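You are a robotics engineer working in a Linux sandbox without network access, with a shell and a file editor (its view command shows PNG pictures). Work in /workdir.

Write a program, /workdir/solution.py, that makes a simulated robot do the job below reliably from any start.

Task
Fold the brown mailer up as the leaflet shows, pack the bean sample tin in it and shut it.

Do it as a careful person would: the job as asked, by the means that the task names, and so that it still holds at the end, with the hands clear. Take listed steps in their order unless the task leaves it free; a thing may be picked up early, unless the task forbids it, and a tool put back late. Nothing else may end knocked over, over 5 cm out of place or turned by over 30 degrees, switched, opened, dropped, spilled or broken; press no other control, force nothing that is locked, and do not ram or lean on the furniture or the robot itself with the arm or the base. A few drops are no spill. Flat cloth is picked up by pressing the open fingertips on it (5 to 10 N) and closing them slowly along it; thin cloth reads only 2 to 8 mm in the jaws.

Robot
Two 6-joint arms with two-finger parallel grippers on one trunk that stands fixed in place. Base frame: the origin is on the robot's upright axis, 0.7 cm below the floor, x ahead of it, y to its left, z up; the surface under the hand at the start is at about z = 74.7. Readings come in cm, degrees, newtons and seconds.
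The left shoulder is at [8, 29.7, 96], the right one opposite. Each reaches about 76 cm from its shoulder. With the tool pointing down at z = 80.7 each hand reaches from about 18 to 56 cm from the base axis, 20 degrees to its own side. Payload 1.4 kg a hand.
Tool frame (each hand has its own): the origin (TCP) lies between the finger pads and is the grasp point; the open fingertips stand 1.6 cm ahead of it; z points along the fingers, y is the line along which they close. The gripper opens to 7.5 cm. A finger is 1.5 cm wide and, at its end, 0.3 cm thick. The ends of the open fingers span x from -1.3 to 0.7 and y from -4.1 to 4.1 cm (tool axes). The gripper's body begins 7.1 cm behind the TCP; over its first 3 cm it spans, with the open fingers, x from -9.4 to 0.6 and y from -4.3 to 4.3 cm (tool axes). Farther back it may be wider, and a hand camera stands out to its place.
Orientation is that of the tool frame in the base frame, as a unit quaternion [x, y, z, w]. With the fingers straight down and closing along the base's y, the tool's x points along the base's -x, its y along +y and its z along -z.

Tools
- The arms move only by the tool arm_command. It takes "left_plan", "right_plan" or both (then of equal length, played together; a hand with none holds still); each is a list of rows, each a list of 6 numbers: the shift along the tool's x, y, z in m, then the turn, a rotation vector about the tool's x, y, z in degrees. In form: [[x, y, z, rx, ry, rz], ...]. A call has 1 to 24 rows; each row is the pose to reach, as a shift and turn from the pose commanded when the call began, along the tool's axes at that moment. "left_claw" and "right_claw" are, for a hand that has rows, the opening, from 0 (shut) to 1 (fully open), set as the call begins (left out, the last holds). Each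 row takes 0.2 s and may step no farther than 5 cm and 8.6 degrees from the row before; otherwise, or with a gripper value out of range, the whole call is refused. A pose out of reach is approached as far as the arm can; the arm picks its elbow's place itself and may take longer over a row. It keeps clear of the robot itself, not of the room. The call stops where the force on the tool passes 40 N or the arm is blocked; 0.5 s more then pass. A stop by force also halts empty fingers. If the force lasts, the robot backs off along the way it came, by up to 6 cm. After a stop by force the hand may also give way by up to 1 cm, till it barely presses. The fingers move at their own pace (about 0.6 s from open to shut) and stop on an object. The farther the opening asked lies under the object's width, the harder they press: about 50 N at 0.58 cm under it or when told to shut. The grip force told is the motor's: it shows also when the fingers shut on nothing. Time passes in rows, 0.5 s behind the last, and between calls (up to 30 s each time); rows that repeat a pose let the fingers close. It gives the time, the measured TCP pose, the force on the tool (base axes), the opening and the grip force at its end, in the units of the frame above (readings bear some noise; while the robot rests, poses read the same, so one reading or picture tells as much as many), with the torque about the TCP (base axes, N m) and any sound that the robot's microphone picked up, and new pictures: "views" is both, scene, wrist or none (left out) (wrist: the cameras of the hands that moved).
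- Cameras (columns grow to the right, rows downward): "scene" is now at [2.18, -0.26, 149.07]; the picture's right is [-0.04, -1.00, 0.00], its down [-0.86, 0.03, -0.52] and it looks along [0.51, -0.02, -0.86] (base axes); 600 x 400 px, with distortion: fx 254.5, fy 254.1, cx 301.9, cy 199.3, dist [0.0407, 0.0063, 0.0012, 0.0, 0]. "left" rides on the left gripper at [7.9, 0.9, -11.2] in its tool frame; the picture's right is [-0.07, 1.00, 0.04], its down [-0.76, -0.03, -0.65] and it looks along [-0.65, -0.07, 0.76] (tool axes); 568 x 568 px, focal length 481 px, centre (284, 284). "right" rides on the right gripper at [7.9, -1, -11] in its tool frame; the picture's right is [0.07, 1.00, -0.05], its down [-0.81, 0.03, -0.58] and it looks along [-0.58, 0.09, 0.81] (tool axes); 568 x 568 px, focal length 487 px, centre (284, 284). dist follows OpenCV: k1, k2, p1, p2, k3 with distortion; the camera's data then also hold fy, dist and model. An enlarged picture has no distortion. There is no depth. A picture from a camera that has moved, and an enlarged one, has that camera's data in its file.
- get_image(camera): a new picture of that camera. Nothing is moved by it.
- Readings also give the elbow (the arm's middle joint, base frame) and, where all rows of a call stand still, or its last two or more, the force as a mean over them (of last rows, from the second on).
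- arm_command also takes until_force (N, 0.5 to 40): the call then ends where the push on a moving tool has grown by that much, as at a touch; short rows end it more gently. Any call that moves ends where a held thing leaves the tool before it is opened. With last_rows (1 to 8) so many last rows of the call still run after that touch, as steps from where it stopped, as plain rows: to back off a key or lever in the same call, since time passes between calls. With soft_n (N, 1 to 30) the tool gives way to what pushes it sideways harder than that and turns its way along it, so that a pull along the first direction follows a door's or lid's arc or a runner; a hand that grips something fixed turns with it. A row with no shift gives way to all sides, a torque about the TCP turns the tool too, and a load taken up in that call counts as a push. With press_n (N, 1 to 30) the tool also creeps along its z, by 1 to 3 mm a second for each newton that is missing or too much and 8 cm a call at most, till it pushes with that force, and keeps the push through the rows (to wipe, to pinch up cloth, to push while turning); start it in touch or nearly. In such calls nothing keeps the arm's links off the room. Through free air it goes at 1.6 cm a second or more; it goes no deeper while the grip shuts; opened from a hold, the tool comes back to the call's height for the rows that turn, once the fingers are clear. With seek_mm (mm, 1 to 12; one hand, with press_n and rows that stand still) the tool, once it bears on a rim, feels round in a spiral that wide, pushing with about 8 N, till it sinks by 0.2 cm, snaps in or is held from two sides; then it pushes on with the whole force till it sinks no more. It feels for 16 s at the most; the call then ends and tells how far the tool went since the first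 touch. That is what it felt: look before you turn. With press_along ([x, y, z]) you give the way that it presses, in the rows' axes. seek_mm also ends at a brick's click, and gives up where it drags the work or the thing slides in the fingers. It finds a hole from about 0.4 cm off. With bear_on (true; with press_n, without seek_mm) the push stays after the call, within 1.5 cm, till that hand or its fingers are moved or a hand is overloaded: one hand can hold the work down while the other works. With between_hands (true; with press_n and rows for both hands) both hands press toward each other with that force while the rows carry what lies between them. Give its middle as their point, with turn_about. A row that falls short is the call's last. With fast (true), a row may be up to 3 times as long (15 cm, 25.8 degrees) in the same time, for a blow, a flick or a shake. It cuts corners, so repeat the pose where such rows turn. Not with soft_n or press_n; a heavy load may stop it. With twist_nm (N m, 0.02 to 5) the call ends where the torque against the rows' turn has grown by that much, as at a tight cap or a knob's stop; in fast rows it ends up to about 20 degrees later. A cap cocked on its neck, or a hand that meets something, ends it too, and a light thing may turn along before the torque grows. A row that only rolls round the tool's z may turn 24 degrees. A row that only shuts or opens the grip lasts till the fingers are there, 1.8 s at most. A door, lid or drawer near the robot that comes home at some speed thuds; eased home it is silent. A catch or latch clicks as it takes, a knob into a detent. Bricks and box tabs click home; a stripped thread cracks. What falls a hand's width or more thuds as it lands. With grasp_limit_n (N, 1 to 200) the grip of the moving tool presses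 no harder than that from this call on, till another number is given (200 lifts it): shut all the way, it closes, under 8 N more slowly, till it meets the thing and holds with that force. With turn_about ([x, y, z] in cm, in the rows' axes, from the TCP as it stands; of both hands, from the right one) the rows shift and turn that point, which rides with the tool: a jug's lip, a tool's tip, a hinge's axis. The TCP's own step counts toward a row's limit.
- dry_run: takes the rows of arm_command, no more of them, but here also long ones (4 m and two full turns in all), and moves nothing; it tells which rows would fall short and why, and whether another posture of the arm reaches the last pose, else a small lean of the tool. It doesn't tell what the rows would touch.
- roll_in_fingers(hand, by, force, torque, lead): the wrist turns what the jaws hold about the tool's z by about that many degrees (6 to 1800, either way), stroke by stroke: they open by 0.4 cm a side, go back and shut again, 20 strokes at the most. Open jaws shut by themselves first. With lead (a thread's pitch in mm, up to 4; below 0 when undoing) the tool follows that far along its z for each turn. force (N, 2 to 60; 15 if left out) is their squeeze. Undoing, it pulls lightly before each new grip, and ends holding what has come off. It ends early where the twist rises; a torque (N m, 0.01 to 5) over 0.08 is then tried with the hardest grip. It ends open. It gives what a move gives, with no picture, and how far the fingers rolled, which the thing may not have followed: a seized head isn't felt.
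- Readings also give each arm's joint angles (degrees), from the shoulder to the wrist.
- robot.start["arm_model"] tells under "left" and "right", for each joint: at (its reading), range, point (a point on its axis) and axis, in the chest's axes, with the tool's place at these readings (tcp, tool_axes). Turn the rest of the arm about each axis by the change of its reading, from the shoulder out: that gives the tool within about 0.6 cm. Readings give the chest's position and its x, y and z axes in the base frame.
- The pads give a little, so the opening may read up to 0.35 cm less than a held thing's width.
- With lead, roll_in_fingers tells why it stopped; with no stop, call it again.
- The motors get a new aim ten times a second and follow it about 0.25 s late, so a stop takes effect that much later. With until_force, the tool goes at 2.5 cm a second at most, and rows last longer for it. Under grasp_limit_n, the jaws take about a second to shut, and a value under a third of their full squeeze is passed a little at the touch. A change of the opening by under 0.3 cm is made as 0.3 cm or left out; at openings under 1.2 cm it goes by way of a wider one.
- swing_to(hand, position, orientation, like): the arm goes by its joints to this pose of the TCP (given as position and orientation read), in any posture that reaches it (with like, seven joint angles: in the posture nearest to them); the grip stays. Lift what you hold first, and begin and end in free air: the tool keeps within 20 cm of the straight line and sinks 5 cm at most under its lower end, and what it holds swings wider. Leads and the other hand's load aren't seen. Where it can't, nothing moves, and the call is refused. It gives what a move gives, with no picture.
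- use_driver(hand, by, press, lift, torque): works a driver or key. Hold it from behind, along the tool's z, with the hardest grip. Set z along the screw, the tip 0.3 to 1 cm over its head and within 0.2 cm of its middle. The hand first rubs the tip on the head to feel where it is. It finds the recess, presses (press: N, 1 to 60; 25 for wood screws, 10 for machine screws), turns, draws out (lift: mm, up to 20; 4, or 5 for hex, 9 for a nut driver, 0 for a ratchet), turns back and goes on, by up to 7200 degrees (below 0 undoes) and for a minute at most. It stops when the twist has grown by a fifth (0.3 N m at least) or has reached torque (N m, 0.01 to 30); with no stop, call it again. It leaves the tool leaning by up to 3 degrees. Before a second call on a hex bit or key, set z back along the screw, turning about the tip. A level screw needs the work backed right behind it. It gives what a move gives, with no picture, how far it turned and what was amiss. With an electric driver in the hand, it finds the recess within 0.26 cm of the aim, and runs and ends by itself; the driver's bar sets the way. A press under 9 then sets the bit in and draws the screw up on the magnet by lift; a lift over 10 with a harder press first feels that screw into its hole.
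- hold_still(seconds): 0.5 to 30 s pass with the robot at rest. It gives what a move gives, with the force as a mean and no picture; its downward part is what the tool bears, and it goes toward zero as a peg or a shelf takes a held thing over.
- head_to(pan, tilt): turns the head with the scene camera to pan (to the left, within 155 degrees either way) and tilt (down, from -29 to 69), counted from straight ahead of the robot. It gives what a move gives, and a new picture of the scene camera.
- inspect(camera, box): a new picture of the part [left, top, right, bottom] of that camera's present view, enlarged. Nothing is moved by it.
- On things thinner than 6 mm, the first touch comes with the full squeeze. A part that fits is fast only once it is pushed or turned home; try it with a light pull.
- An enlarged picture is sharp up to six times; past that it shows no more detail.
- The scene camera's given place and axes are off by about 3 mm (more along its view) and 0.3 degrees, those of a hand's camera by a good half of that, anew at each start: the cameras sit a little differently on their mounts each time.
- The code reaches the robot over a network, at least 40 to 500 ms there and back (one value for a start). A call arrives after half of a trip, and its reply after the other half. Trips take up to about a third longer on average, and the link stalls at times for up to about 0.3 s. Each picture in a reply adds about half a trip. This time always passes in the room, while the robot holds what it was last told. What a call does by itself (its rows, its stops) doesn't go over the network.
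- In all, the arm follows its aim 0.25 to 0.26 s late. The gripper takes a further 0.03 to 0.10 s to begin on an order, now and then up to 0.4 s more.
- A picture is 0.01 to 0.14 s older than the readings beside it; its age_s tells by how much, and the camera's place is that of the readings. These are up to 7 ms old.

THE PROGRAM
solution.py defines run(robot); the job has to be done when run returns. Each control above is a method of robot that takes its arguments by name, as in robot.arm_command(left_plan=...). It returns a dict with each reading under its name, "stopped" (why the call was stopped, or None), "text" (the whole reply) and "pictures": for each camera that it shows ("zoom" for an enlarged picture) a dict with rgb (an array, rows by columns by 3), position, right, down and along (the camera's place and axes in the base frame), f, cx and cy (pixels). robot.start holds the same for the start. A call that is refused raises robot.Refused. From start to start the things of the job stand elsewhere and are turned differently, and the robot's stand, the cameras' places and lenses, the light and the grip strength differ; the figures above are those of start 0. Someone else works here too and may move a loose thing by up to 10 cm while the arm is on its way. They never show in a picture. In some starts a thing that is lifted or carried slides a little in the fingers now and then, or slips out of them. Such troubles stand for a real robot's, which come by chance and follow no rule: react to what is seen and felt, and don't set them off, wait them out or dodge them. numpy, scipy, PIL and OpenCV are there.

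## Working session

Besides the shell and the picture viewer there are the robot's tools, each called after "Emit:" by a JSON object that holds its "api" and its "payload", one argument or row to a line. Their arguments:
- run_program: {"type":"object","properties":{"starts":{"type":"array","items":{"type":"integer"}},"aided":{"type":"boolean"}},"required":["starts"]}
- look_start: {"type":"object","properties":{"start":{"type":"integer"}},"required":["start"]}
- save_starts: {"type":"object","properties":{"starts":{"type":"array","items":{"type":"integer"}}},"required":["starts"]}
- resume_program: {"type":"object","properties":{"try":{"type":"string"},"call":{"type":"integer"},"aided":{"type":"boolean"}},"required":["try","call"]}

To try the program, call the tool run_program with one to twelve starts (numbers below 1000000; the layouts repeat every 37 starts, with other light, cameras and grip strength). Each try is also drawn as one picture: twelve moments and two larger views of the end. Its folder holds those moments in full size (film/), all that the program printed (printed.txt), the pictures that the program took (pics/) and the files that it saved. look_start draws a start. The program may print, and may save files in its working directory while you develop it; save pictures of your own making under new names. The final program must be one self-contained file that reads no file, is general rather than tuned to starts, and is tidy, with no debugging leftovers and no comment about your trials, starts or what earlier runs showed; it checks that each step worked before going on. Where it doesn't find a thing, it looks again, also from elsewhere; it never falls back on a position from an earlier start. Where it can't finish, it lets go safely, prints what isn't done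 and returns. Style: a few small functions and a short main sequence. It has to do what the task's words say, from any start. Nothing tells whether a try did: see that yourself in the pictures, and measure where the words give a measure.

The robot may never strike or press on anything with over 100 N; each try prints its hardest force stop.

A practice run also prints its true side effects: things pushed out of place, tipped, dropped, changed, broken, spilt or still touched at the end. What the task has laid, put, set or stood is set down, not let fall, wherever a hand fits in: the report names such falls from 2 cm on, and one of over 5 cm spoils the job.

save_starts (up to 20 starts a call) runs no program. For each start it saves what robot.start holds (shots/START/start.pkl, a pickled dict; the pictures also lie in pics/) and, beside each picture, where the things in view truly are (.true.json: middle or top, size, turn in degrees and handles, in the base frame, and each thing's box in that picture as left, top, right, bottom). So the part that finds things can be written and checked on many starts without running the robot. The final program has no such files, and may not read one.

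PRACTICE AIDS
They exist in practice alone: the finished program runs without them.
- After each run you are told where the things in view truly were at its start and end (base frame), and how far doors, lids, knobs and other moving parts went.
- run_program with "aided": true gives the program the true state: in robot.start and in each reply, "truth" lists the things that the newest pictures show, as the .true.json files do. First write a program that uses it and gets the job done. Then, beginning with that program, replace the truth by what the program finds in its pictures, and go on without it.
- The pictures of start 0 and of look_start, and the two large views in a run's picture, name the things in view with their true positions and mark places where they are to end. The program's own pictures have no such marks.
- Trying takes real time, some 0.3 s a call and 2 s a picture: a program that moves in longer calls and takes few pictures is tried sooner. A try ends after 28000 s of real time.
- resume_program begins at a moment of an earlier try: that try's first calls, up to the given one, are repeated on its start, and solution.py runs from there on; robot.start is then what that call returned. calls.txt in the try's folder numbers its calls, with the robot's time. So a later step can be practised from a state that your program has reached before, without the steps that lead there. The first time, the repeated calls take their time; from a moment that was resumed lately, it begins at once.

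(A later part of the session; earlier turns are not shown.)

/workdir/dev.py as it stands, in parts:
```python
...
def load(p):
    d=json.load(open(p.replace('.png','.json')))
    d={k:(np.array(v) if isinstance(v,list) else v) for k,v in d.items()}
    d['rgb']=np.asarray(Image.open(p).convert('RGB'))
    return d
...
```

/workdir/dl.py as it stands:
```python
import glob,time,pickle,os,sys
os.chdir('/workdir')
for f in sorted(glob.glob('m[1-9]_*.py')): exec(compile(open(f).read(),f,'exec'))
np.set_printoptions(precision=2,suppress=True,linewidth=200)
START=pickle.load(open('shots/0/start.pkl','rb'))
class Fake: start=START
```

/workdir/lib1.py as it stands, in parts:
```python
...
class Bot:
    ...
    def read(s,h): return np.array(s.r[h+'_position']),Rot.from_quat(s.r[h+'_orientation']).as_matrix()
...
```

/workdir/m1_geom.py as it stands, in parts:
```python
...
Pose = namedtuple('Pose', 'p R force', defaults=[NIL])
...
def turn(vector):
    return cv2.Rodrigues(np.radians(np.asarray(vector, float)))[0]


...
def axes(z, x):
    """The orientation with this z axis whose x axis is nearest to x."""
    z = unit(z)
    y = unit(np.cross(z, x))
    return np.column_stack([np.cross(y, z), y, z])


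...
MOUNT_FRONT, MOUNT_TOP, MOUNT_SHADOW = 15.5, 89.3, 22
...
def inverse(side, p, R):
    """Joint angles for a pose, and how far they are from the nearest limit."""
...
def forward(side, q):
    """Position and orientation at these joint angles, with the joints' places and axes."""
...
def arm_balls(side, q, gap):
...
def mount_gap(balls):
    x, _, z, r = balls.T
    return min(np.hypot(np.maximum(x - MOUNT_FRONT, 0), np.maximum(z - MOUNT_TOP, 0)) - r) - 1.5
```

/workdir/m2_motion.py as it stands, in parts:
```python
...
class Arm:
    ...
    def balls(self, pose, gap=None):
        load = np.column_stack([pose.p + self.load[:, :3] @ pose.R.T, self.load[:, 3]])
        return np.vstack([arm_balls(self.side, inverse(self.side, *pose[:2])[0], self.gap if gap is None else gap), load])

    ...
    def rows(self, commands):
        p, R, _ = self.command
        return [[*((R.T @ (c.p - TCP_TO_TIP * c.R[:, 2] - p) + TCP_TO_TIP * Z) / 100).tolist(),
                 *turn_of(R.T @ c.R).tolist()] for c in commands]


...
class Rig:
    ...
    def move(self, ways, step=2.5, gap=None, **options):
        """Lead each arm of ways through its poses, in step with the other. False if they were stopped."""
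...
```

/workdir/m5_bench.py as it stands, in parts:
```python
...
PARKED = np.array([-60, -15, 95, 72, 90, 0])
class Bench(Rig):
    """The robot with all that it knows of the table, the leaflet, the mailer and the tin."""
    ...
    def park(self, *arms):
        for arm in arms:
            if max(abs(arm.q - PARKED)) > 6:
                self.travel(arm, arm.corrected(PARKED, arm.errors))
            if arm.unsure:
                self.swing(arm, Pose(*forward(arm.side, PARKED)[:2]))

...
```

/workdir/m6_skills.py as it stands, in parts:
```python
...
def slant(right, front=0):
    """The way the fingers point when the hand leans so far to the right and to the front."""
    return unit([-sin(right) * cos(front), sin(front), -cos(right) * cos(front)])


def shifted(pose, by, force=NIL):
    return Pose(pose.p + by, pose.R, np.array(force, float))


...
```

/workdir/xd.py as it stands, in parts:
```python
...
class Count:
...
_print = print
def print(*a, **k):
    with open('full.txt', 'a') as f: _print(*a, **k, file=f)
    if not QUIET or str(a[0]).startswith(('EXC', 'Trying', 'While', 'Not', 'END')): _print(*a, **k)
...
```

```bash
cd /workdir && cat m7_steps.py m8_shut.py
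```

```text
# ---------------------------------------------------------------- front wall and back wall

def settled(angle):
    """Where a crease comes to rest after it was folded so far."""
    return .55 * angle - 3


def wedge(bench, arm, entry, way):
    """Slide the leaning fingers under a lifted flap as far as its root, and lift what it hangs on."""
    reach(bench, arm, shifted(entry, 2 * Z - .5 * U))
    stroke(bench, arm, [shifted(entry, NIL, -Z), shifted(between(entry, way[0], 5)[1], NIL, 3 * U - Z),
                        shifted(way[0], NIL, 4 * U - Z)], .7)
    note(bench, 'under', arm)
    stroke(bench, arm, [shifted(pose, NIL, pose.force + (1 + .4 * pose.force[2]) * U) for pose in way])
    note(bench, 'lifted', arm)


def lift_flap(bench, edge, spots, force):
    hold(bench, bench.right, spots, [prying(bench.mailer, edge, a) for a in range(0, 60, 10)], force)
    bench.mailer.folds[edge.panel] = settled(pry(bench, bench.left, edge, 33))


def lift_ear(bench):
    lift_flap(bench, Edge('left front ear', (-16.65, -9.3), axes(slant(0, 5), -V), 7, 1.5), product((4, 6), (-2, 0, 2)), 24)


def lift_front(bench):
    way = [pushing(bench.mailer, 'front', a, (-9, -11.3, -min(.5, a / 20)), turn(-.55 * a * U) @ axes(slant(-54, 3), -V),
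                   7 * min(1, a / 14)) for a in range(0, 46, 5)]
    hold(bench, bench.right, product((4, 6), (2, 0)), way, 24, bench.mailer.swept('front', 95))
    wedge(bench, bench.left, shifted(way[0], -8.5 * U), way)
    stroke(bench, bench.left, [shifted(way[3], NIL), shifted(way[3], -9 * U)])
    bench.mailer.folds['front'] = settled(50)


def raise_front(bench):
    def lever(angle):
        lean = slant(np.interp(angle, [60, 100], [-20, -30]), np.interp(angle, [30, 80], [16, 0]))
        return Edge('front', (-5, -12.9), axes(lean, -U), np.interp(angle, [50, 90], [6, 3]), 5.5)
    way = [levering(bench.mailer.bent('front', a), lever(a)) for a in np.linspace(bench.mailer.folds['front'], 92, 16)]
    hold(bench, bench.right, product((4, 6), (2, 0)), way, 24, bench.mailer.swept('front', 95))
    get_under(bench, bench.left, lever(0))
    stroke(bench, bench.left, way)
    note(bench, '92', bench.left)
    stroke(bench, bench.left, [shifted(pose, NIL) for pose in way[:4:-2]] + [shifted(way[4], 3 * Z - V)])
    bench.mailer.folds['front'] = settled(95)


def lift_wing(bench):
    lift_flap(bench, Edge('left wing', (-15.05, 20), axes(slant(0, 28), -V), 10, 3.3), [(6, 17), (12, 19), (6, 11)], 20)


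def lid_way(mailer, angles, radius):
    return [pushing(mailer, 'back', a, [-8, HALF_DEPTH + radius, np.interp(a, [0, 10, 120, 160], [0, -.6, -.6, -.1])],
                    axes(slant(np.interp(a, [90, 160], [-55, -35]), np.interp(a, [30, 90, 160], [24, 18, 5])), -V),
                    33 / radius * np.clip((a - mailer.folds['back']) / 15, 0, 1),
                    np.interp(a, [70, 100, 150], [0, 14 / radius, 0])) for a in angles]


def lift_lid(bench):
    way = lid_way(bench.mailer, range(0, 96, 5), 11)
    hold(bench, bench.right, product((2, 4), (0, 1, -1)), way, 21, bench.mailer.swept('back', 98))
    wedge(bench, bench.left, tip(way[0].p - 7.5 * U, slant(-32, 32)), way)
    stroke(bench, bench.left, [shifted(pose, NIL) for pose in way[:6:-1]] + [tip(way[7].p - 8 * U, slant(-32, 32))], 2)
    bench.mailer.folds['back'] = settled(90)


def swing_lid(bench):
    way = lid_way(bench.mailer, np.linspace(bench.mailer.folds['back'] - 12, 135, 20), 14)
    hold(bench, bench.right, [(16, 0), (18, 0), (20, 0)], way, 26, bench.mailer.swept('back', 175))
    reach(bench, bench.left, shifted(way[0], -3 * U))
    stroke(bench, bench.left, way, 1.5)
    note(bench, '135', bench.left)
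    stroke(bench, bench.left, [shifted(pose, NIL) for pose in way[:3:-1]] + [shifted(way[4], -6 * U)], 2)
    bench.mailer.folds['back'] = settled(125)


def raise_back(bench):
    plan = plan_sweep(bench, bench.left, 'back', (-8, 12, 0), 154, 8)
    hold(bench, bench.right, [(16, 0), (18, 0), (20, 0)], plan.way, 26, bench.mailer.swept('back', 175))
    sweep(bench, bench.left, plan, 88)
    bench.mailer.folds.update({'left back ear': -15, 'right back ear': -15})


# ---------------------------------------------------------------- ears and side walls

def front_grip(angle):
    R = turn((90 - angle) * U)
    return Pose(R @ [-6, 0, 3] - HALF_DEPTH * V, R @ axes(slant(-30), -U), -16 * Z)


def pinch_front(bench):
    """Hold the front wall upright with the left hand, and the mailer down by it."""
    arm, grip = bench.left, shifted(front_grip(90), NIL)
    start = shifted(grip, min(0, 1.1 - WALL * cos(bench.mailer.folds['front'])) * V)
    way = [shifted(start, -4 * grip.R[:, 2]), start, shifted(grip, NIL, 5 * V)]
    hold(bench, bench.right, product((5, 7), (0, 2)), way, 20, bench.mailer.swept('front', 90))
    reach(bench, arm, way[0], 4)
    stroke(bench, arm, way[1:])
    stroke(bench, arm, [grip] * 6, gap=0, grasp_limit_n=200)
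    bench.mailer.folds['front'] = 90
    let_go(bench)
    stroke(bench, arm, [front_grip(90)])
    bench.holder, bench.grip = arm, front_grip(90)
    note(bench, 'pinched %.2f' % arm.gap, arm)


def steady(bench, arm, way, force=22):
    """Hold the mailer down with the other hand, unless that has it by the front wall."""
    if not pinching(bench):
        hold(bench, bench.other(arm), product(np.array([3, 5, 7]) * arm.side, (0, -2, -4)), way, force)


def fold_ear(bench, arm, wall):
    plan = plan_sweep(bench, arm, f'{arm.name} {wall} ear', (-14.8 * arm.side, 8.6 if wall == 'back' else -10.3, 0), 163, 2)
    steady(bench, arm, plan.way, 20)
    sweep(bench, arm, plan, 89)


def nudge_back(bench):
    sweep(bench, bench.right, plan_sweep(bench, bench.right, 'back', (7.5, 28, 0), 93, .3, 'tuck'), 89)


def flatten_wing(bench):
    plan = plan_sweep(bench, bench.left, 'left wing', (-13.7, 18.3, CARD), -42, 3.5, give={'lid': 2})
    steady(bench, bench.left, plan.way)
    sweep(bench, bench.left, plan, -3)


def inner_edge(arm, lean, push, bend, along=-1.5):
    return Edge(arm.name + ' inner', (-23.85 * arm.side, along), axes(slant(-lean * arm.side, 25), -V), push, bend)


def lift_inner(bench, arm):
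    edge = first_good((inner_edge(arm, 4, 9.5, 3, along) for along in (-1.5, 1.5, -5.4, 5.4)),
                      lambda edge: abs(bench.inland(bench.mailer.world(np.array([*edge.spot, 0]))) - .2) / 1.7)
    steady(bench, arm, [prying(bench.mailer, edge, a) for a in range(0, 70, 10)])
    bench.mailer.folds[edge.panel] = settled(pry(bench, arm, edge, 52) - 8)


def raise_side(bench, arm):
    mailer, (outer, _, inner) = bench.mailer, family(arm.name + ' outer')
    way = [levering(mailer.bent(outer, wall).bent(inner, mailer.folds[inner] + min(wall, 20)),
                    inner_edge(arm, 38, max(0, 3.5 - wall / 15), 1.6 + wall / 70))
           for wall in np.linspace(mailer.folds[outer], 90, 16)]
    steady(bench, arm, way)
    if pinching(bench):
        bench.grip = front_grip(78)
    get_under(bench, arm, inner_edge(arm, 38, 0, 0))
    stroke(bench, arm, way)
    note(bench, 'top', arm)
    stroke(bench, arm, [shifted(pose, NIL) for pose in way[:5:-2]] + [shifted(way[6], Z - 4 * arm.side * U)], 1.5)
    mailer.folds[outer] = settled(90)


def straddling(mailer, arm, folds, lean, force):
    """The pose with one finger on the inner wall, near its crease, and the other finger outside."""
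    s, names = -arm.side, family(arm.name + ' outer')
    state = Mailer(mailer.place, {**mailer.folds, **dict(zip(names, folds))})
    finger = state.folded(names[2], np.array([18.9 * s, -.5, -.1]))
    return tip(finger + STRADDLE / 2 * (s * cos(lean) * U - sin(lean) * Z), slant(lean * s, 27), -V,
               force * state.ways(names[2])[1])


STRADDLE = 4.8


def roll_side(bench, arm):
    s, mailer, names = -arm.side, bench.mailer, family(arm.name + ' outer')
    rest, _, flap = (mailer.folds[name] for name in names)
    way = [straddling(mailer, arm, (wall, 4, flap), 50, np.interp(wall, [rest, 90], [0, 2.5]))
           for wall in np.linspace(rest - 10, 90, 8)]
    over = [shifted(straddling(mailer, arm, (90, top, 50), lean, 0), NIL, -force * (s * cos(dip) * U + sin(dip) * Z))
            for top, lean, dip, force in ((25, 48, 50, 13.5), (55, 42, 62, 13.5), (80, 30, 85, 11))]
    down = tip((10.2 * s, -.5, 1.4), slant(0, 20), -V, -2 * s * U - 5 * Z)
    steady(bench, arm, [shifted(pose, -2 * s * U, pose.force) for pose in way + over + [down] * 2])
    reach(bench, arm, shifted(way[0], 3 * s * U), STRADDLE)
    stroke(bench, arm, way)
    if pinching(bench):
        bench.grip = front_grip(91)
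    for pose in over:
        stroke(bench, arm, [pose], .3)
        note(bench, 'over', arm)
    stroke(bench, arm, [down], .4, gap=2.6, grasp_limit_n=200)
    note(bench, 'down %.2f' % arm.gap, arm)
    for _ in range(3):
        stroke(bench, arm, [shifted(down, .3 * s * U, -s * U)] * 4, gap=0)
        note(bench, 'shut %.2f' % arm.gap, arm)
        shut = arm.gap < 1.1
        stroke(bench, arm, [down], gap=2.6)
        if shut:
            break
    withdraw(bench, arm, -7 * down.R[:, 2])
    mailer.folds.update(dict.fromkeys(names, 90))


def seat_side(bench, arm):
    pose = tip((-10.3 * arm.side, 0, WALL + CARD), slant(0, 10), -arm.side * U)
    reach(bench, arm, shifted(pose, 2.5 * Z))
    stroke(bench, arm, [pose, shifted(pose, NIL, -22 * Z)])
    note(bench, 'seat', arm)
    withdraw(bench, arm, 3 * Z)


# ---------------------------------------------------------------- the tin

def tin_grip(bench):
    """The ease with which the right hand can take the tin, its lean, and its pose."""
    things = np.vstack([bench.fence, bench.mailer.balls()])

    def option(tilt, lean, flip):
        pose = Pose(bench.tin[:3] + (1 + abs(tilt) / 40) * Z,
                    turn((bench.tin[3] + flip) * Z) @ turn(tilt * U) @ axes(slant(lean), U))
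        margin = min(bench.right.angles_for(shifted(pose, up * Z))[1] for up in (0, 6))
        return min(margin / 8, ball_gap(bench.right.balls(pose, 7.5), things) / 1.5), lean, pose
    return first_good((option(*each) for each in product((0, 8, -8, 15, -15), (15, 8, 22), (0, 180))), lambda found: found[0])


def take_tin(bench, arm, take):
    bench.travel(arm, shifted(take, 6 * Z), 7.5)
    pic = bench.robot.get_image(camera=arm.name)['pictures'][arm.name]
    seen = fit_tin(true_picture(arm, pic), bench.tin)
    print('  tin', bench.tin, seen)
    if seen is None or norm(seen[:2] - bench.tin[:2]) > .9 or abs(sin(seen[3] - bench.tin[3])) > .15:
        raise Failed('the tin is not where it was')
    take = shifted(take, (seen - bench.tin)[:3] * .7)
    if not (bench.move({arm: [take]}, 1.) and bench.move({arm: [take] * 8}, gap=0, grasp_limit_n=45)
            and abs(arm.gap - TIN[1]) < .5):
        raise Failed('the tin is not in the fingers')
    balls, bench.tin = tin_balls(bench.tin), None
    arm.load = np.column_stack([(balls[:, :3] - take.p) @ take.R, balls[:, 3]])
    if not bench.move({arm: [shifted(take, 6 * Z)]}, 1.):
        raise Failed('the tin slipped')


def pack_tin(bench):
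    arm, (ease, lean, take) = bench.right, tin_grip(bench)
    if ease < .7:
        return slide_tin(bench, bench.mailer.footprint() + [0, 0, 0, 3])
    put = Pose(np.array([-1, 0, 1.6]), turn(7 * U) @ axes(slant(lean), U))
    take_tin(bench, arm, take)
    reach(bench, arm, shifted(put, 8 * Z - V), None)
    stroke(bench, arm, [shifted(put, .7 * Z)])
    stroke(bench, arm, [shifted(put, NIL, -4 * Z)], .3)
    note(bench, 'put %.2f' % arm.gap, arm)
    arm.load = NOTHING
    stroke(bench, arm, [put] * 4, gap=6.3)
    stroke(bench, arm, [shifted(put, 8 * Z - V)], 1.5)


# ---------------------------------------------------------------- shutting

def fold_wing(bench, arm):
    s = -arm.side
    plan = plan_sweep(bench, arm, arm.name + ' wing', (13.9 * s, 18.6, 0), 166, 3.5, give={'lid': 3.5})
    hold(bench, bench.other(arm), [(u * s, -.5, CARD + TIN[2]) for u in (-2, -4)], plan.way, 20,
         bench.mailer.swept(plan.name, 166))
    sweep(bench, arm, plan, 88)


def hold_ridge(bench):
    bear_down(bench, bench.left, tip((-10.6, 1, WALL + CARD), slant(-35, 10), -V, -25 * Z))
    note(bench, 'ridge', bench.left)


def lower_lid(bench):
    hold_ridge(bench)
    sweep(bench, bench.right, plan_sweep(bench, bench.right, 'lid', (-1, 24.5, 0), 86, 2.4), 48)


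def tuck_in(bench):
    """Fold the tuck flap round the front wall's edge, lift the lid by it, and lead it in behind the wall."""
    arm, mailer = bench.right, bench.mailer
    rest, tuck = mailer.folds['lid'], mailer.folds['tuck']
    path = [(rest - 8, tuck, 0, 0), (rest, tuck, 0, 0), (rest / 2 + 43, tuck, 1.5, 0), (87 - tuck / 9, tuck + 10, 4, 0)]
    path += [row for row in ((87, 35, 5.5, 0), (85, 58, 6, 0), (81, 75, 6, -1)) if row[1] > tuck + 15]
    path += [(76, 85, 5.5, -1.5), (69, 94, 5, -1.5), (59, 104, 4.5, -1.5), (54, 118, 4.5, -1), (60, 122, 4.5, 1),
             (67, 120, 4.5, 2.5)]
    states = [mailer.bent('lid', lid).bent('tuck', tuck) for lid, tuck, _, _ in path]
    hold_ridge(bench)
    way = plan_fold(bench, arm, 'tuck', (-3, 30.4, 0), states, [push for _, _, push, _ in path])
    way = [shifted(pose, NIL, pose.force + row[3] * state.ways('tuck')[0]) for pose, state, row in zip(way, states, path)]
    reach(bench, arm, shifted(way[0], -3 * way[0].R[:, 2]))
    stroke(bench, arm, way[:4], .6)
    follow(bench, arm, way[4:])
    withdraw(bench, arm, 1.5 * Z - V, Z - 2 * V)
    mailer.folds.update(lid=75, tuck=99)


def press_lid(bench):
    way = [pushing(bench.mailer, 'lid', a, (0, 22.5, 0), axes(slant(20, 10), -V), 0)
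           for a in (bench.mailer.folds['lid'] - 10, bench.mailer.folds['lid'], 90)]
    reach(bench, bench.right, way[0])
    stroke(bench, bench.right, [way[1], shifted(way[2], NIL, -16 * Z)], .5)
    note(bench, 'pressed', bench.right)
    withdraw(bench, bench.right, 4 * Z)
    bench.mailer.folds.update(lid=90, tuck=90)
```

```bash
cd /workdir; cat runs/066_start13/full.txt; echo; echo ======; cat runs/066_start2/full.txt; echo =====; cat runs/066_start5/full.txt
```

```text
  calibrated left 5 5
  calibrated right 5 5
station [ 40.    1.   74.1 -90. ] blank [ 37.9   7.2  74.1 -58.9] tin [ 61.8 -21.4  74.1  90. ] edge 32 18
## 48 slide the tin aside 77s
  slide right [ 61.8 -21.4  77.5] [ 50.  -32.   77.5] [ 0.5  0.  -0.9] 2.9
## 56 turn the blank to face the robot 94s
  drag [ 40.    1.   74.1 -90. ] [-14.   -0.    0.3] [7.  9.5 0.3] 27
## 69 turn the blank to face the robot 131s
  drag [ 40.    1.   74.1 -90. ] [-7.   9.5  0.3] [14.  -0.   0.3] 27
## 81 turn the blank to face the robot 163s
  drag [ 40.    1.   74.1 -90. ] [-7.   9.5  0.3] [14.  -0.   0.3] 27
## 93 turn the blank to face the robot 192s
  drag [ 40.    1.   74.1 -90. ] [-7.   9.5  0.3] [14.  -0.   0.3] 27
## 105 turn the blank to face the robot 222s
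  drag [ 40.    1.   74.1 -90. ] [-7.   9.5  0.3] [14.   0.   0.3] 27
## 117 turn the blank to face the robot 251s
  drag [ 40.    1.   74.1 -90. ] [-7.   9.5  0.3] [14.   0.   0.3] 27
  calibrated left 9 11
  calibrated right 11 11
bias [ 0.  -0.3 -0.3  0. ]
## 213 fold the left front ear 405s
  hold [ 4. -2.] [-0.3  0.2 -1. ] [-0.  -1.  -0.2] -24.0 1.0
-1 3 6 9 12 15 18 23 26 28 32 37    231 pried LfrontE=15 
  LOOK 0 moved [ 0.  -0.   0.1]  | vision [ 0.   0.  -0.1] 
## 237 fold the front 474s
  hold [4. 2.] [-0.3 -0.2 -1. ] [ 0.  -1.   0.2] -24.0 1.0
  >> left hand out of reach, approached as far as the arm can: row 19 (row 19: the arm would meet the robot's body; short by 1.6 cm and
Trying to fold the front: the left hand was stopped on its way
  LOOK 1 moved [0. 0. 0.]  | vision [0. 0. 0.] 
## 248 fold the front 507s
  hold [4. 2.] [-0.3 -0.2 -1. ] [ 0.  -1.   0.2] -24.0 1.0
  >> left hand out of reach, approached as far as the arm can: row 19 (row 19: the arm would meet the robot's body; short by 1.1 cm and
Trying to fold the front: the left hand was stopped on its way
  LOOK 2 moved [0. 0. 0.]  | vision [0. 0. 0.] 
## 259 fold the front 539s
  hold [4. 2.] [-0.3 -0.2 -1. ] [ 0.  -1.   0.2] -24.0 1.0
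  >> left hand out of reach, approached as far as the arm can: row 19 (row 19: the arm would meet the robot's body; short by 1.3 cm and
Trying to fold the front: the left hand was stopped on its way
  LOOK 3 moved [0. 0. 0.]  | vision [0. 0. 0.] 
EXC Failed('could not fold the front') [('main', 1733), ('raise_walls', 1582), ('fold', 1556), ('ensure', 1552)]
END 572s

======
  calibrated left 5 5
  calibrated right 5 5
station [ 41.   15.   74.5 -90. ] blank [ 27.6  22.9  74.5 -75.1] tin [63.4 21.9 74.5 78.2] edge 58 17
## 46 slide the tin aside 71s
  slide left [63.4 21.9 77.9] [ 68.  -10.   77.9] [ 0.8 -0.3 -0.5] 0.6
## 55 turn the blank to face the robot 95s
  drag [ 41.   15.   74.5 -90. ] [-7.   9.5  0.3] [14.  -0.   0.3] 27
## 66 turn the blank to face the robot 131s
  drag [ 41.   15.   74.5 -90. ] [-7.   9.5  0.3] [14.   0.   0.3] 27
## 76 turn the blank to face the robot 160s
  drag [ 41.   15.   74.5 -90. ] [-7.   9.5  0.3] [14.   0.   0.3] 27
## 86 turn the blank to face the robot 187s
  drag [ 41.   15.   74.5 -90. ] [-14.    0.    0.3] [7.  9.5 0.3] 27
## 96 turn the blank to face the robot 213s
  drag [ 41.   15.   74.5 -90. ] [-7.   9.5  0.3] [14.  -0.   0.3] 27
## 106 turn the blank to face the robot 242s
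  drag [ 41.   15.   74.5 -90. ] [-7.   9.5  0.3] [14.   0.   0.3] 27
## 116 turn the blank to face the robot 269s
  drag [ 41.   15.   74.5 -90. ] [-7.   9.5  0.3] [14.   0.   0.3] 27
## 126 turn the blank to face the robot 296s
  drag [ 41.   15.   74.5 -90. ] [-7.   9.5  0.3] [14.  -0.   0.3] 27
EXC Failed('could not turn the blank to face the robot') [('main', 1733), ('make_room', 1570), ('ensure', 1552)]
END 323s
=====
  calibrated left 5 5
  calibrated right 5 5
station [ 41.   -1.   73.6 -88. ] blank [ 30.3   8.3  73.6 -46.1] tin [ 61.4 -13.   73.6   4.6] edge 40 12
## 49 slide the tin aside 78s
  slide right [ 61.4 -13.   77. ] [ 58. -26.  77.] [ 0.5  0.1 -0.9] 2.2
## 57 turn the blank to face the robot 95s
  drag [ 41.   -1.   73.6 -88. ] [-7.   9.5  0.3] [14.   0.   0.3] 27
## 71 turn the blank to face the robot 138s
  drag [ 41.   -1.   73.6 -88. ] [-7.   9.5  0.3] [14.   0.   0.3] 27
## 83 turn the blank to face the robot 170s
  drag [ 41.   -1.   73.6 -88. ] [-7.   9.5  0.3] [14.   0.   0.3] 27
## 95 turn the blank to face the robot 199s
  drag [ 41.   -1.   73.6 -88. ] [-7.   9.5  0.3] [14.   0.   0.3] 27
## 107 turn the blank to face the robot 229s
  drag [ 41.   -1.   73.6 -88. ] [-14.    0.    0.3] [7.  9.5 0.3] 27
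## 119 turn the blank to face the robot 259s
  drag [ 41.   -1.   73.6 -88. ] [-14.    0.    0.3] [7.  9.5 0.3] 27
## 131 turn the blank to face the robot 288s
  drag [ 41.   -1.   73.6 -88. ] [-7.   9.5  0.3] [14.  -0.   0.3] 27
## 143 turn the blank to face the robot 318s
  drag [ 41.   -1.   73.6 -88. ] [-7.   9.5  0.3] [14.   0.   0.3] 27
EXC Failed('could not turn the blank to face the robot') [('main', 1733), ('make_room', 1570), ('ensure', 1552)]
END 348s
```

```bash
cd /workdir && cat fake.py t1.py mo.py sh.py; ls runs/066_start13 | head -40
```

```text
# offline kinematic check: python3 fake.py  (exec it, then call trial(fn, place, folds))
exec(open('/workdir/dl.py').read())
np.set_printoptions(precision=1)
TAG=[]
def note(b,tag='',arm=None): 
    if VERB: print(tag,end=' | ')
VERB=False
def fmove(self,ways,step=2.5,gap=None,**o):
    n=max(map(len,ways.values()));w=[]
    for a in ways:
        if gap is not None:a.gap=gap
    P={a:[ways[a][min(k,len(ways[a])-1)] for k in range(n)] if a in ways else [a.goal]*n for a in self.arms}
    C={a:a.commands(P[a]) if a in ways else [a.command]*n for a in self.arms}
    g=min(min(ball_gap(self.left.balls(l),self.right.balls(r)) for l,r in zip(X[self.left],X[self.right])) for X in (P,C))
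    if g<1.5:w.append('ARMS %.1f'%g)
    for a in ways:
        k,(q,m)=min(enumerate(inverse(a.side,*c[:2]) for c in C[a]),key=lambda t:t[1][1])
        if m<5:w.append('LIMIT %s %d/%d m%.0f %s'%(a.name,k,n,m,q.round()))
        x,_,z,r=np.vstack([a.balls(c) for c in C[a]]).T;mo=(np.hypot(np.maximum(x-15.5,0),np.maximum(z-89.3,0))-r).min()
        if mo<1.5:w.append('MOUNT %.1f'%mo)
        B=np.vstack([a.balls(c) for c in P[a]]);idx=np.nonzero(B[:,3]>1)[0];B=B[idx];t=(B[:,2]-B[:,3]).min()-self.mailer.place[2]
        if t<.8:w.append('TABLE %.1f'%t)
        for nm in PANELS:
            M=self.mailer.balls([nm])
            if len(M) and nm not in IGNORE:
                G=(cdist(B[:,:3],M[:,:3])-B[:,3:]-.15).min(1)
                if G.min()<.6:w.append('%s:%s %.1f (%d/%d ball %d)'%(a.name[0],nm,G.min(),idx[G.argmin()]//50,n,idx[G.argmin()]%50))
    if w:
        import traceback
        print('   !',[(f.name,f.lineno) for f in traceback.extract_stack() if f.filename.startswith(('m7','m8','m9'))][-1:],*w)
    for a in ways:
        a.goal=P[a][-1];a.command=C[a][-1];a.q=a.angles_for(a.goal)[0];a.read=Pose(*forward(a.side,a.q)[:2])
    return True
Rig.move=fmove;IGNORE=set()
Arm.link_angles=lambda s:s.q
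def fresh(place,folds={}):
    b=Bench(Fake);b.mailer=Mailer(place);b.mailer.folds.update(folds);b.edge=((turn(30*Z)@U)[:,None],10)
    for a in b.arms: fmove(b,{a:[a.corrected(PARKED,a.errors)]},gap=0)
    return b

def pry(bench,arm,edge,top):
    out=PANELS[edge.panel].out;reach(bench,arm,shifted(prying(bench.mailer,edge,0),1.8*out+3*Z))
    stroke(bench,arm,[prying(bench.mailer,edge,a,3) for a in range(0,top+8,5)]);withdraw(bench,arm,3*out);bench.mailer.folds[edge.panel]=settled(top+2);return top+2
exec(open('/workdir/fake.py').read())
REC=[];_f=Rig.move;CUR=['']
def rec(self,ways,step=2.5,gap=None,**o):
    import traceback
    st=[f.name for f in traceback.extract_stack()]
    for a,w in ways.items():
        if 'park' not in st and (a is not self.holder or pinching(self)) and 'hold' not in st and 'let_go' not in st:
            for p in (w[-1:] if 'travel' in st else w):
                R=turn(-self.mailer.place[3]*Z);REC.append((CUR[0],'sweep' in st or 'tuck_in' in st,a.side,self.mailer.local(p.p),R@p.R,R@p.force,a.gap))
    import io,contextlib
    with contextlib.redirect_stdout(io.StringIO()): return _f(self,ways,step,gap,**o)
Rig.move=rec
b=fresh((41.5,6,75,-88));L,R=b.arms;b.edge=(turn(30*Z)@U,10)
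for f,*a in [(lift_ear,),(lift_front,),(raise_front,),(lift_wing,),(lift_lid,),(swing_lid,),(raise_back,),(fold_ear,R,'back'),(pinch_front,),(fold_ear,R,'front'),(nudge_back,),(lift_inner,R),(raise_side,R),(roll_side,R),(let_go,),(seat_side,R),
  (fold_ear,L,'back'),(fold_ear,L,'front'),(flatten_wing,),(lift_inner,L),(raise_side,L),(roll_side,L),(seat_side,L),(fold_wing,R),(fold_wing,L),(lower_lid,),(tuck_in,),(press_lid,)]:
    t=time.time();CUR[0]=f.__name__;f(b,*a)
    if b.holder and not pinching(b): let_go(b)
    b.park(*[x for x in b.arms if x is not b.holder]);print(f.__name__,'%.1f'%(time.time()-t))
pickle.dump(REC,open('rec.pkl','wb'))
import pickle,sys,numpy as np
from PIL import Image
I=pickle.load(open('/tmp/ims.pkl','rb'));K=list(map(int,sys.argv[1:]));c=3 if len(K)>4 else 2
M=Image.new('RGB',(640*c,480*((len(K)+c-1)//c)))
for n,k in enumerate(K):
    i=Image.fromarray(I[k]); i=i.crop((100,40,500,340)) if i.size==(600,396) else i
    M.paste(i.resize((640,480),Image.LANCZOS),(n%c*640,n//c*480))
M.save('/tmp/a.png')
import pickle,sys,glob,numpy as np
from PIL import Image,ImageDraw
S=pickle.load(open(glob.glob('/workdir/runs/%s*/shots.pkl'%sys.argv[1])[0],'rb'))
if len(sys.argv)<3: print([(k,s[0]) for k,s in enumerate(S)]);sys.exit()
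I=[]
for k in sys.argv[2:]:
    i=Image.fromarray(S[int(k)][1]['rgb']).resize((600,400));ImageDraw.Draw(i).text((3,3),k+' '+S[int(k)][0],fill=(255,255,0));I.append(i)
c=min(len(I),2 if len(I)<5 else 3);M=Image.new('RGB',(600*c,400*((len(I)+c-1)//c)))
for k,i in enumerate(I):M.paste(i,(k%c*600,k//c*400))
M.save('/tmp/a.png')
c105.ck
c117.ck
c213.ck
c237.ck
c248.ck
c259.ck
c48.ck
c56.ck
c69.ck
c81.ck
c93.ck
calls.txt
film
film.png
full.txt
log.pkl
pics
printed.txt
shots.pkl
solution.py
```

View /workdir/runs/066_start13/film.png

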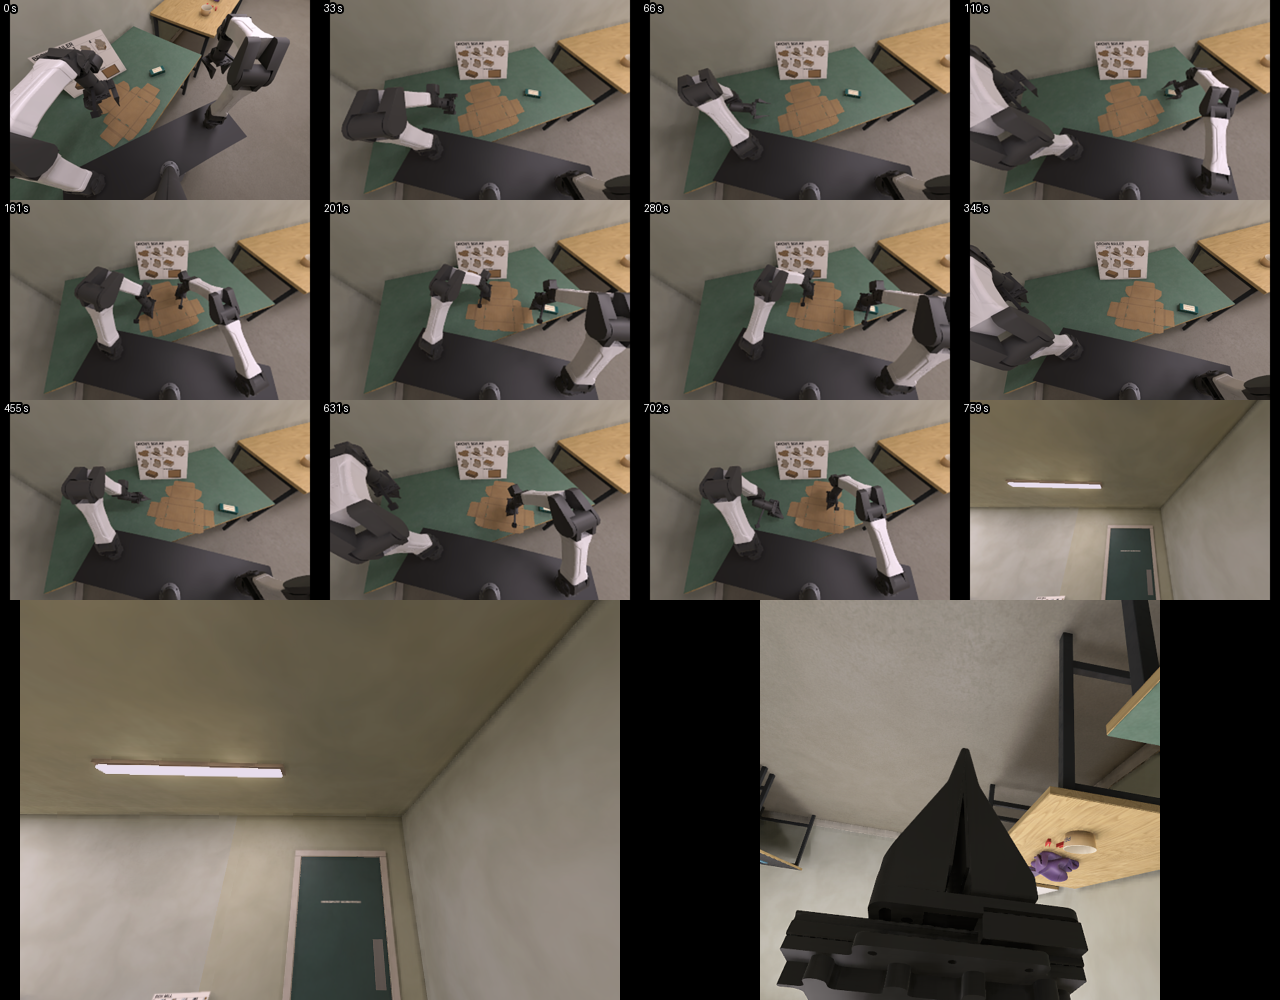

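```bash
cd /workdir && cat dl.py mk; sed -n 236,250p runs/066_start13/calls.txt | cut -c1-400; grep -h "robot's body\|would meet" runs/*/printed.txt runs/*/full.txt 2>/dev/null | cut -c1-200 | sort | uniq -c | sort -rn | head -20
```

```text
import glob,time,pickle,os,sys
os.chdir('/workdir')
for f in sorted(glob.glob('m[1-9]_*.py')): exec(compile(open(f).read(),f,'exec'))
np.set_printoptions(precision=2,suppress=True,linewidth=200)
START=pickle.load(open('shots/0/start.pkl','rb'))
class Fake: start=START
#!/bin/sh
cd /workdir; cat m[1-9]_*.py xd.py "$@" > solution.py
236 640.6 s arm_command
237 640.8 s inspect
238 649.5 s arm_command
239 651.7 s arm_command
240 654.8 s arm_command
241 659.5 s arm_command
242 661.9 s arm_command
243 665.2 s arm_command
244 669.2 s arm_command
245 670.2 s swing_to
246 676.0 s arm_command
247 678.1 s arm_command
248 678.4 s inspect
249 686.7 s arm_command
250 688.9 s arm_command
      1   >> right hand out of reach, approached as far as the arm can: row 5 (row 5: the arm would meet the robot's body; short by 1.3 cm and 0.0 degrees)
      1   >> right hand out of reach, approached as far as the arm can: row 3 (row 3: the arm would meet the robot's body; short by 0.6 cm and 
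      1   >> right hand out of reach, approached as far as the arm can: row 3 (row 3: the arm would meet the other arm; short by 0.4 cm and 0.0 degrees)
      1   >> right hand out of reach, approached as far as the arm can: row 2 (row 2: the arm would meet the robot's body; short by 1.4 cm and 
      1   >> right hand out of reach, approached as far as the arm can: row 2 (row 2: the arm would meet the other arm; short by 1.1 cm and 2.0 degrees)
      1   >> right hand out of reach, approached as far as the arm can: row 2 (row 2: the arm would meet the other arm; short by 0.7 cm and 1.0 degrees)
      1   >> right hand out of reach, approached as far as the arm can: row 16 (row 16: the arm would meet the other arm; short by 0.8 cm and 1
      1   >> right hand out of reach, approached as far as the arm can: row 13 (row 13: the arm would meet the other arm; short by 0.3 cm and 3.0 degrees)
      1   >> right hand out of reach, approached as far as the arm can: row 1 (row 1: the arm would meet the robot's body; short by 0.5 cm and 
      1   >> right hand out of reach, approached as far as the arm can: row 1 (row 1: the arm would meet the other arm; short by 2.4 cm and 4.0 degrees)
      1   >> right hand out of reach, approached as far as the arm can: row 1 (row 1: the arm would meet the other arm; short by 2.1 cm and 4.0 degrees)
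      1   >> right hand out of reach, approached as far as the arm can: row 1 (row 1: the arm would meet the other arm; short by 1.5 cm and 3.0 degrees)
      1   >> right hand out of reach, approached as far as the arm can: row 1 (row 1: the arm would meet the other arm; short by 0.8 cm and 0.0 degrees)
      1   >> left hand out of reach, approached as far as the arm can: row 7 (row 7: the arm would meet the robot's body; short by 1.7 cm and 3
      1   >> left hand out of reach, approached as far as the arm can: row 19 (row 19: the arm would meet the robot's body; short by 1.6 cm and
      1   >> left hand out of reach, approached as far as the arm can: row 19 (row 19: the arm would meet the robot's body; short by 1.3 cm and
      1   >> left hand out of reach, approached as far as the arm can: row 19 (row 19: the arm would meet the robot's body; short by 1.1 cm and
      1   >> left hand out of reach, approached as far as the arm can: row 16 (row 16: the arm would meet the other arm; short by 0.6 cm and 7.
```

```bash
cd /workdir && cat > /tmp/q.py <<'E'
exec(open('/workdir/dl.py').read())
for run in sorted(glob.glob('runs/0*/log.pkl')):
    L=pickle.load(open(run,'rb'))
    for l in L:
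        if not l[1]:
            for q in (l[2],l[3]):
                B=arm_balls(l[0],q,0);x,y,z,r=B.T
                g=np.hypot(np.maximum(x-MOUNT_FRONT,0),np.maximum(z-MOUNT_TOP,0))-r;k=g.argmin()
                if g[k]<6: print(run[5:8],l[0],q.round(),k,B[k],round(g[k],1))
E
python3 /tmp/q.py; grep -n "dry_run" old/*.py old/*/*.py x*.py lib1.py | head
```

```text
Traceback (most recent call last):
  File "/tmp/q.py", line 5, in <module>
    if not l[1]:
           ~^^^
KeyError: 1
```

```bash
cd /workdir && sed -i 's/if not l\[1\]:/if isinstance(l,tuple) and len(l)==8 and not l[1]:/' /tmp/q.py; python3 /tmp/q.py
cat > x7.py <<'E'
def main(robot):
    b=Bench(Count(robot));L,R=b.arms
    b.move({arm: [Pose(*forward(arm.side, q)[:2]) for q in np.linspace(arm.q, [arm.q[0], *PARKED[1:]], 4)] for arm in b.arms}, step=4)
    b.park(*b.arms)
    rng=np.random.default_rng(1);out=[]
    while len(out)<260:
        arm=L if len(out)%3 else R
        Rm=turn(-90*Z)@axes(slant(-arm.side*rng.uniform(-10,60),rng.uniform(-10,55)),-V+.01*Z)@turn(rng.uniform(-110,110)*Z)
        p=np.array([30,arm.side*rng.uniform(-10,30),rng.uniform(74.5,86)])
        def gap(x): return mount_gap(arm.balls(Pose(np.array([x,*p[1:]]),Rm)))+1.5
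        xs=[x for x in np.arange(50,10,-.1) if gap(x)<5]
        if not xs: continue
        P=[Pose(np.array([xs[0]-.35*k,*p[1:]]),Rm) for k in range(22)]
        if min(inverse(arm.side,*c[:2])[1] for c in P)<3: continue
        via=Pose(np.array([45,p[1],95]),Rm)
        try: r=robot.dry_run(**{arm.name+'_plan':arm.rows([via,shifted(P[0],5*U)]+P)})
        except robot.Refused as e: _print('REF',e); continue
        if len(out)<2: _print({k:str(v)[:700] for k,v in r.items()})
        out.append((arm.side,[tuple(c) for c in P],r['text'],arm.gap))
    pickle.dump(out,open('dry.pkl','wb'))
E
./mk x7.py
```

```text
048 -1 [ 38.  37. 117.  15. 102.  40.] 40 [23.48 -7.64 81.84  2.5 ] 5.5
053 -1 [ 64.  36. 128.  -2. 128. -43.] 37 [20.29 -1.03 88.56  3.1 ] 1.7
053 -1 [ 87.  50. 139.   8. 151. -74.] 46 [ 7.23 -5.37 88.03  4.5 ] -4.5
061 -1 [ 71.  42.  89.  33. 136. -82.] 37 [20.31 11.91 96.92  3.1 ] 5.9
061 1 [  3.  23. 144.   9.  58. -31.] 40 [20.54 31.54 81.65  2.5 ] 2.5
066 1 [-12.  30. 141.  12.  38. -12.] 40 [19.09 29.85 83.36  2.5 ] 1.1
066 1 [-10.  33. 143.   7.  34. -14.] 40 [17.78 28.84 81.78  2.5 ] -0.2
066 1 [-11.  31. 140.  12.  37. -12.] 40 [19.04 29.61 83.16  2.5 ] 1.0
066 1 [-10.  33. 143.   7.  34. -14.] 40 [17.78 28.84 81.78  2.5 ] -0.2
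066 1 [-11.  30. 141.  11.  38. -11.] 40 [18.96 29.56 83.17  2.5 ] 1.0
066 1 [-10.  33. 143.   7.  34. -14.] 40 [17.78 28.84 81.78  2.5 ] -0.2
```

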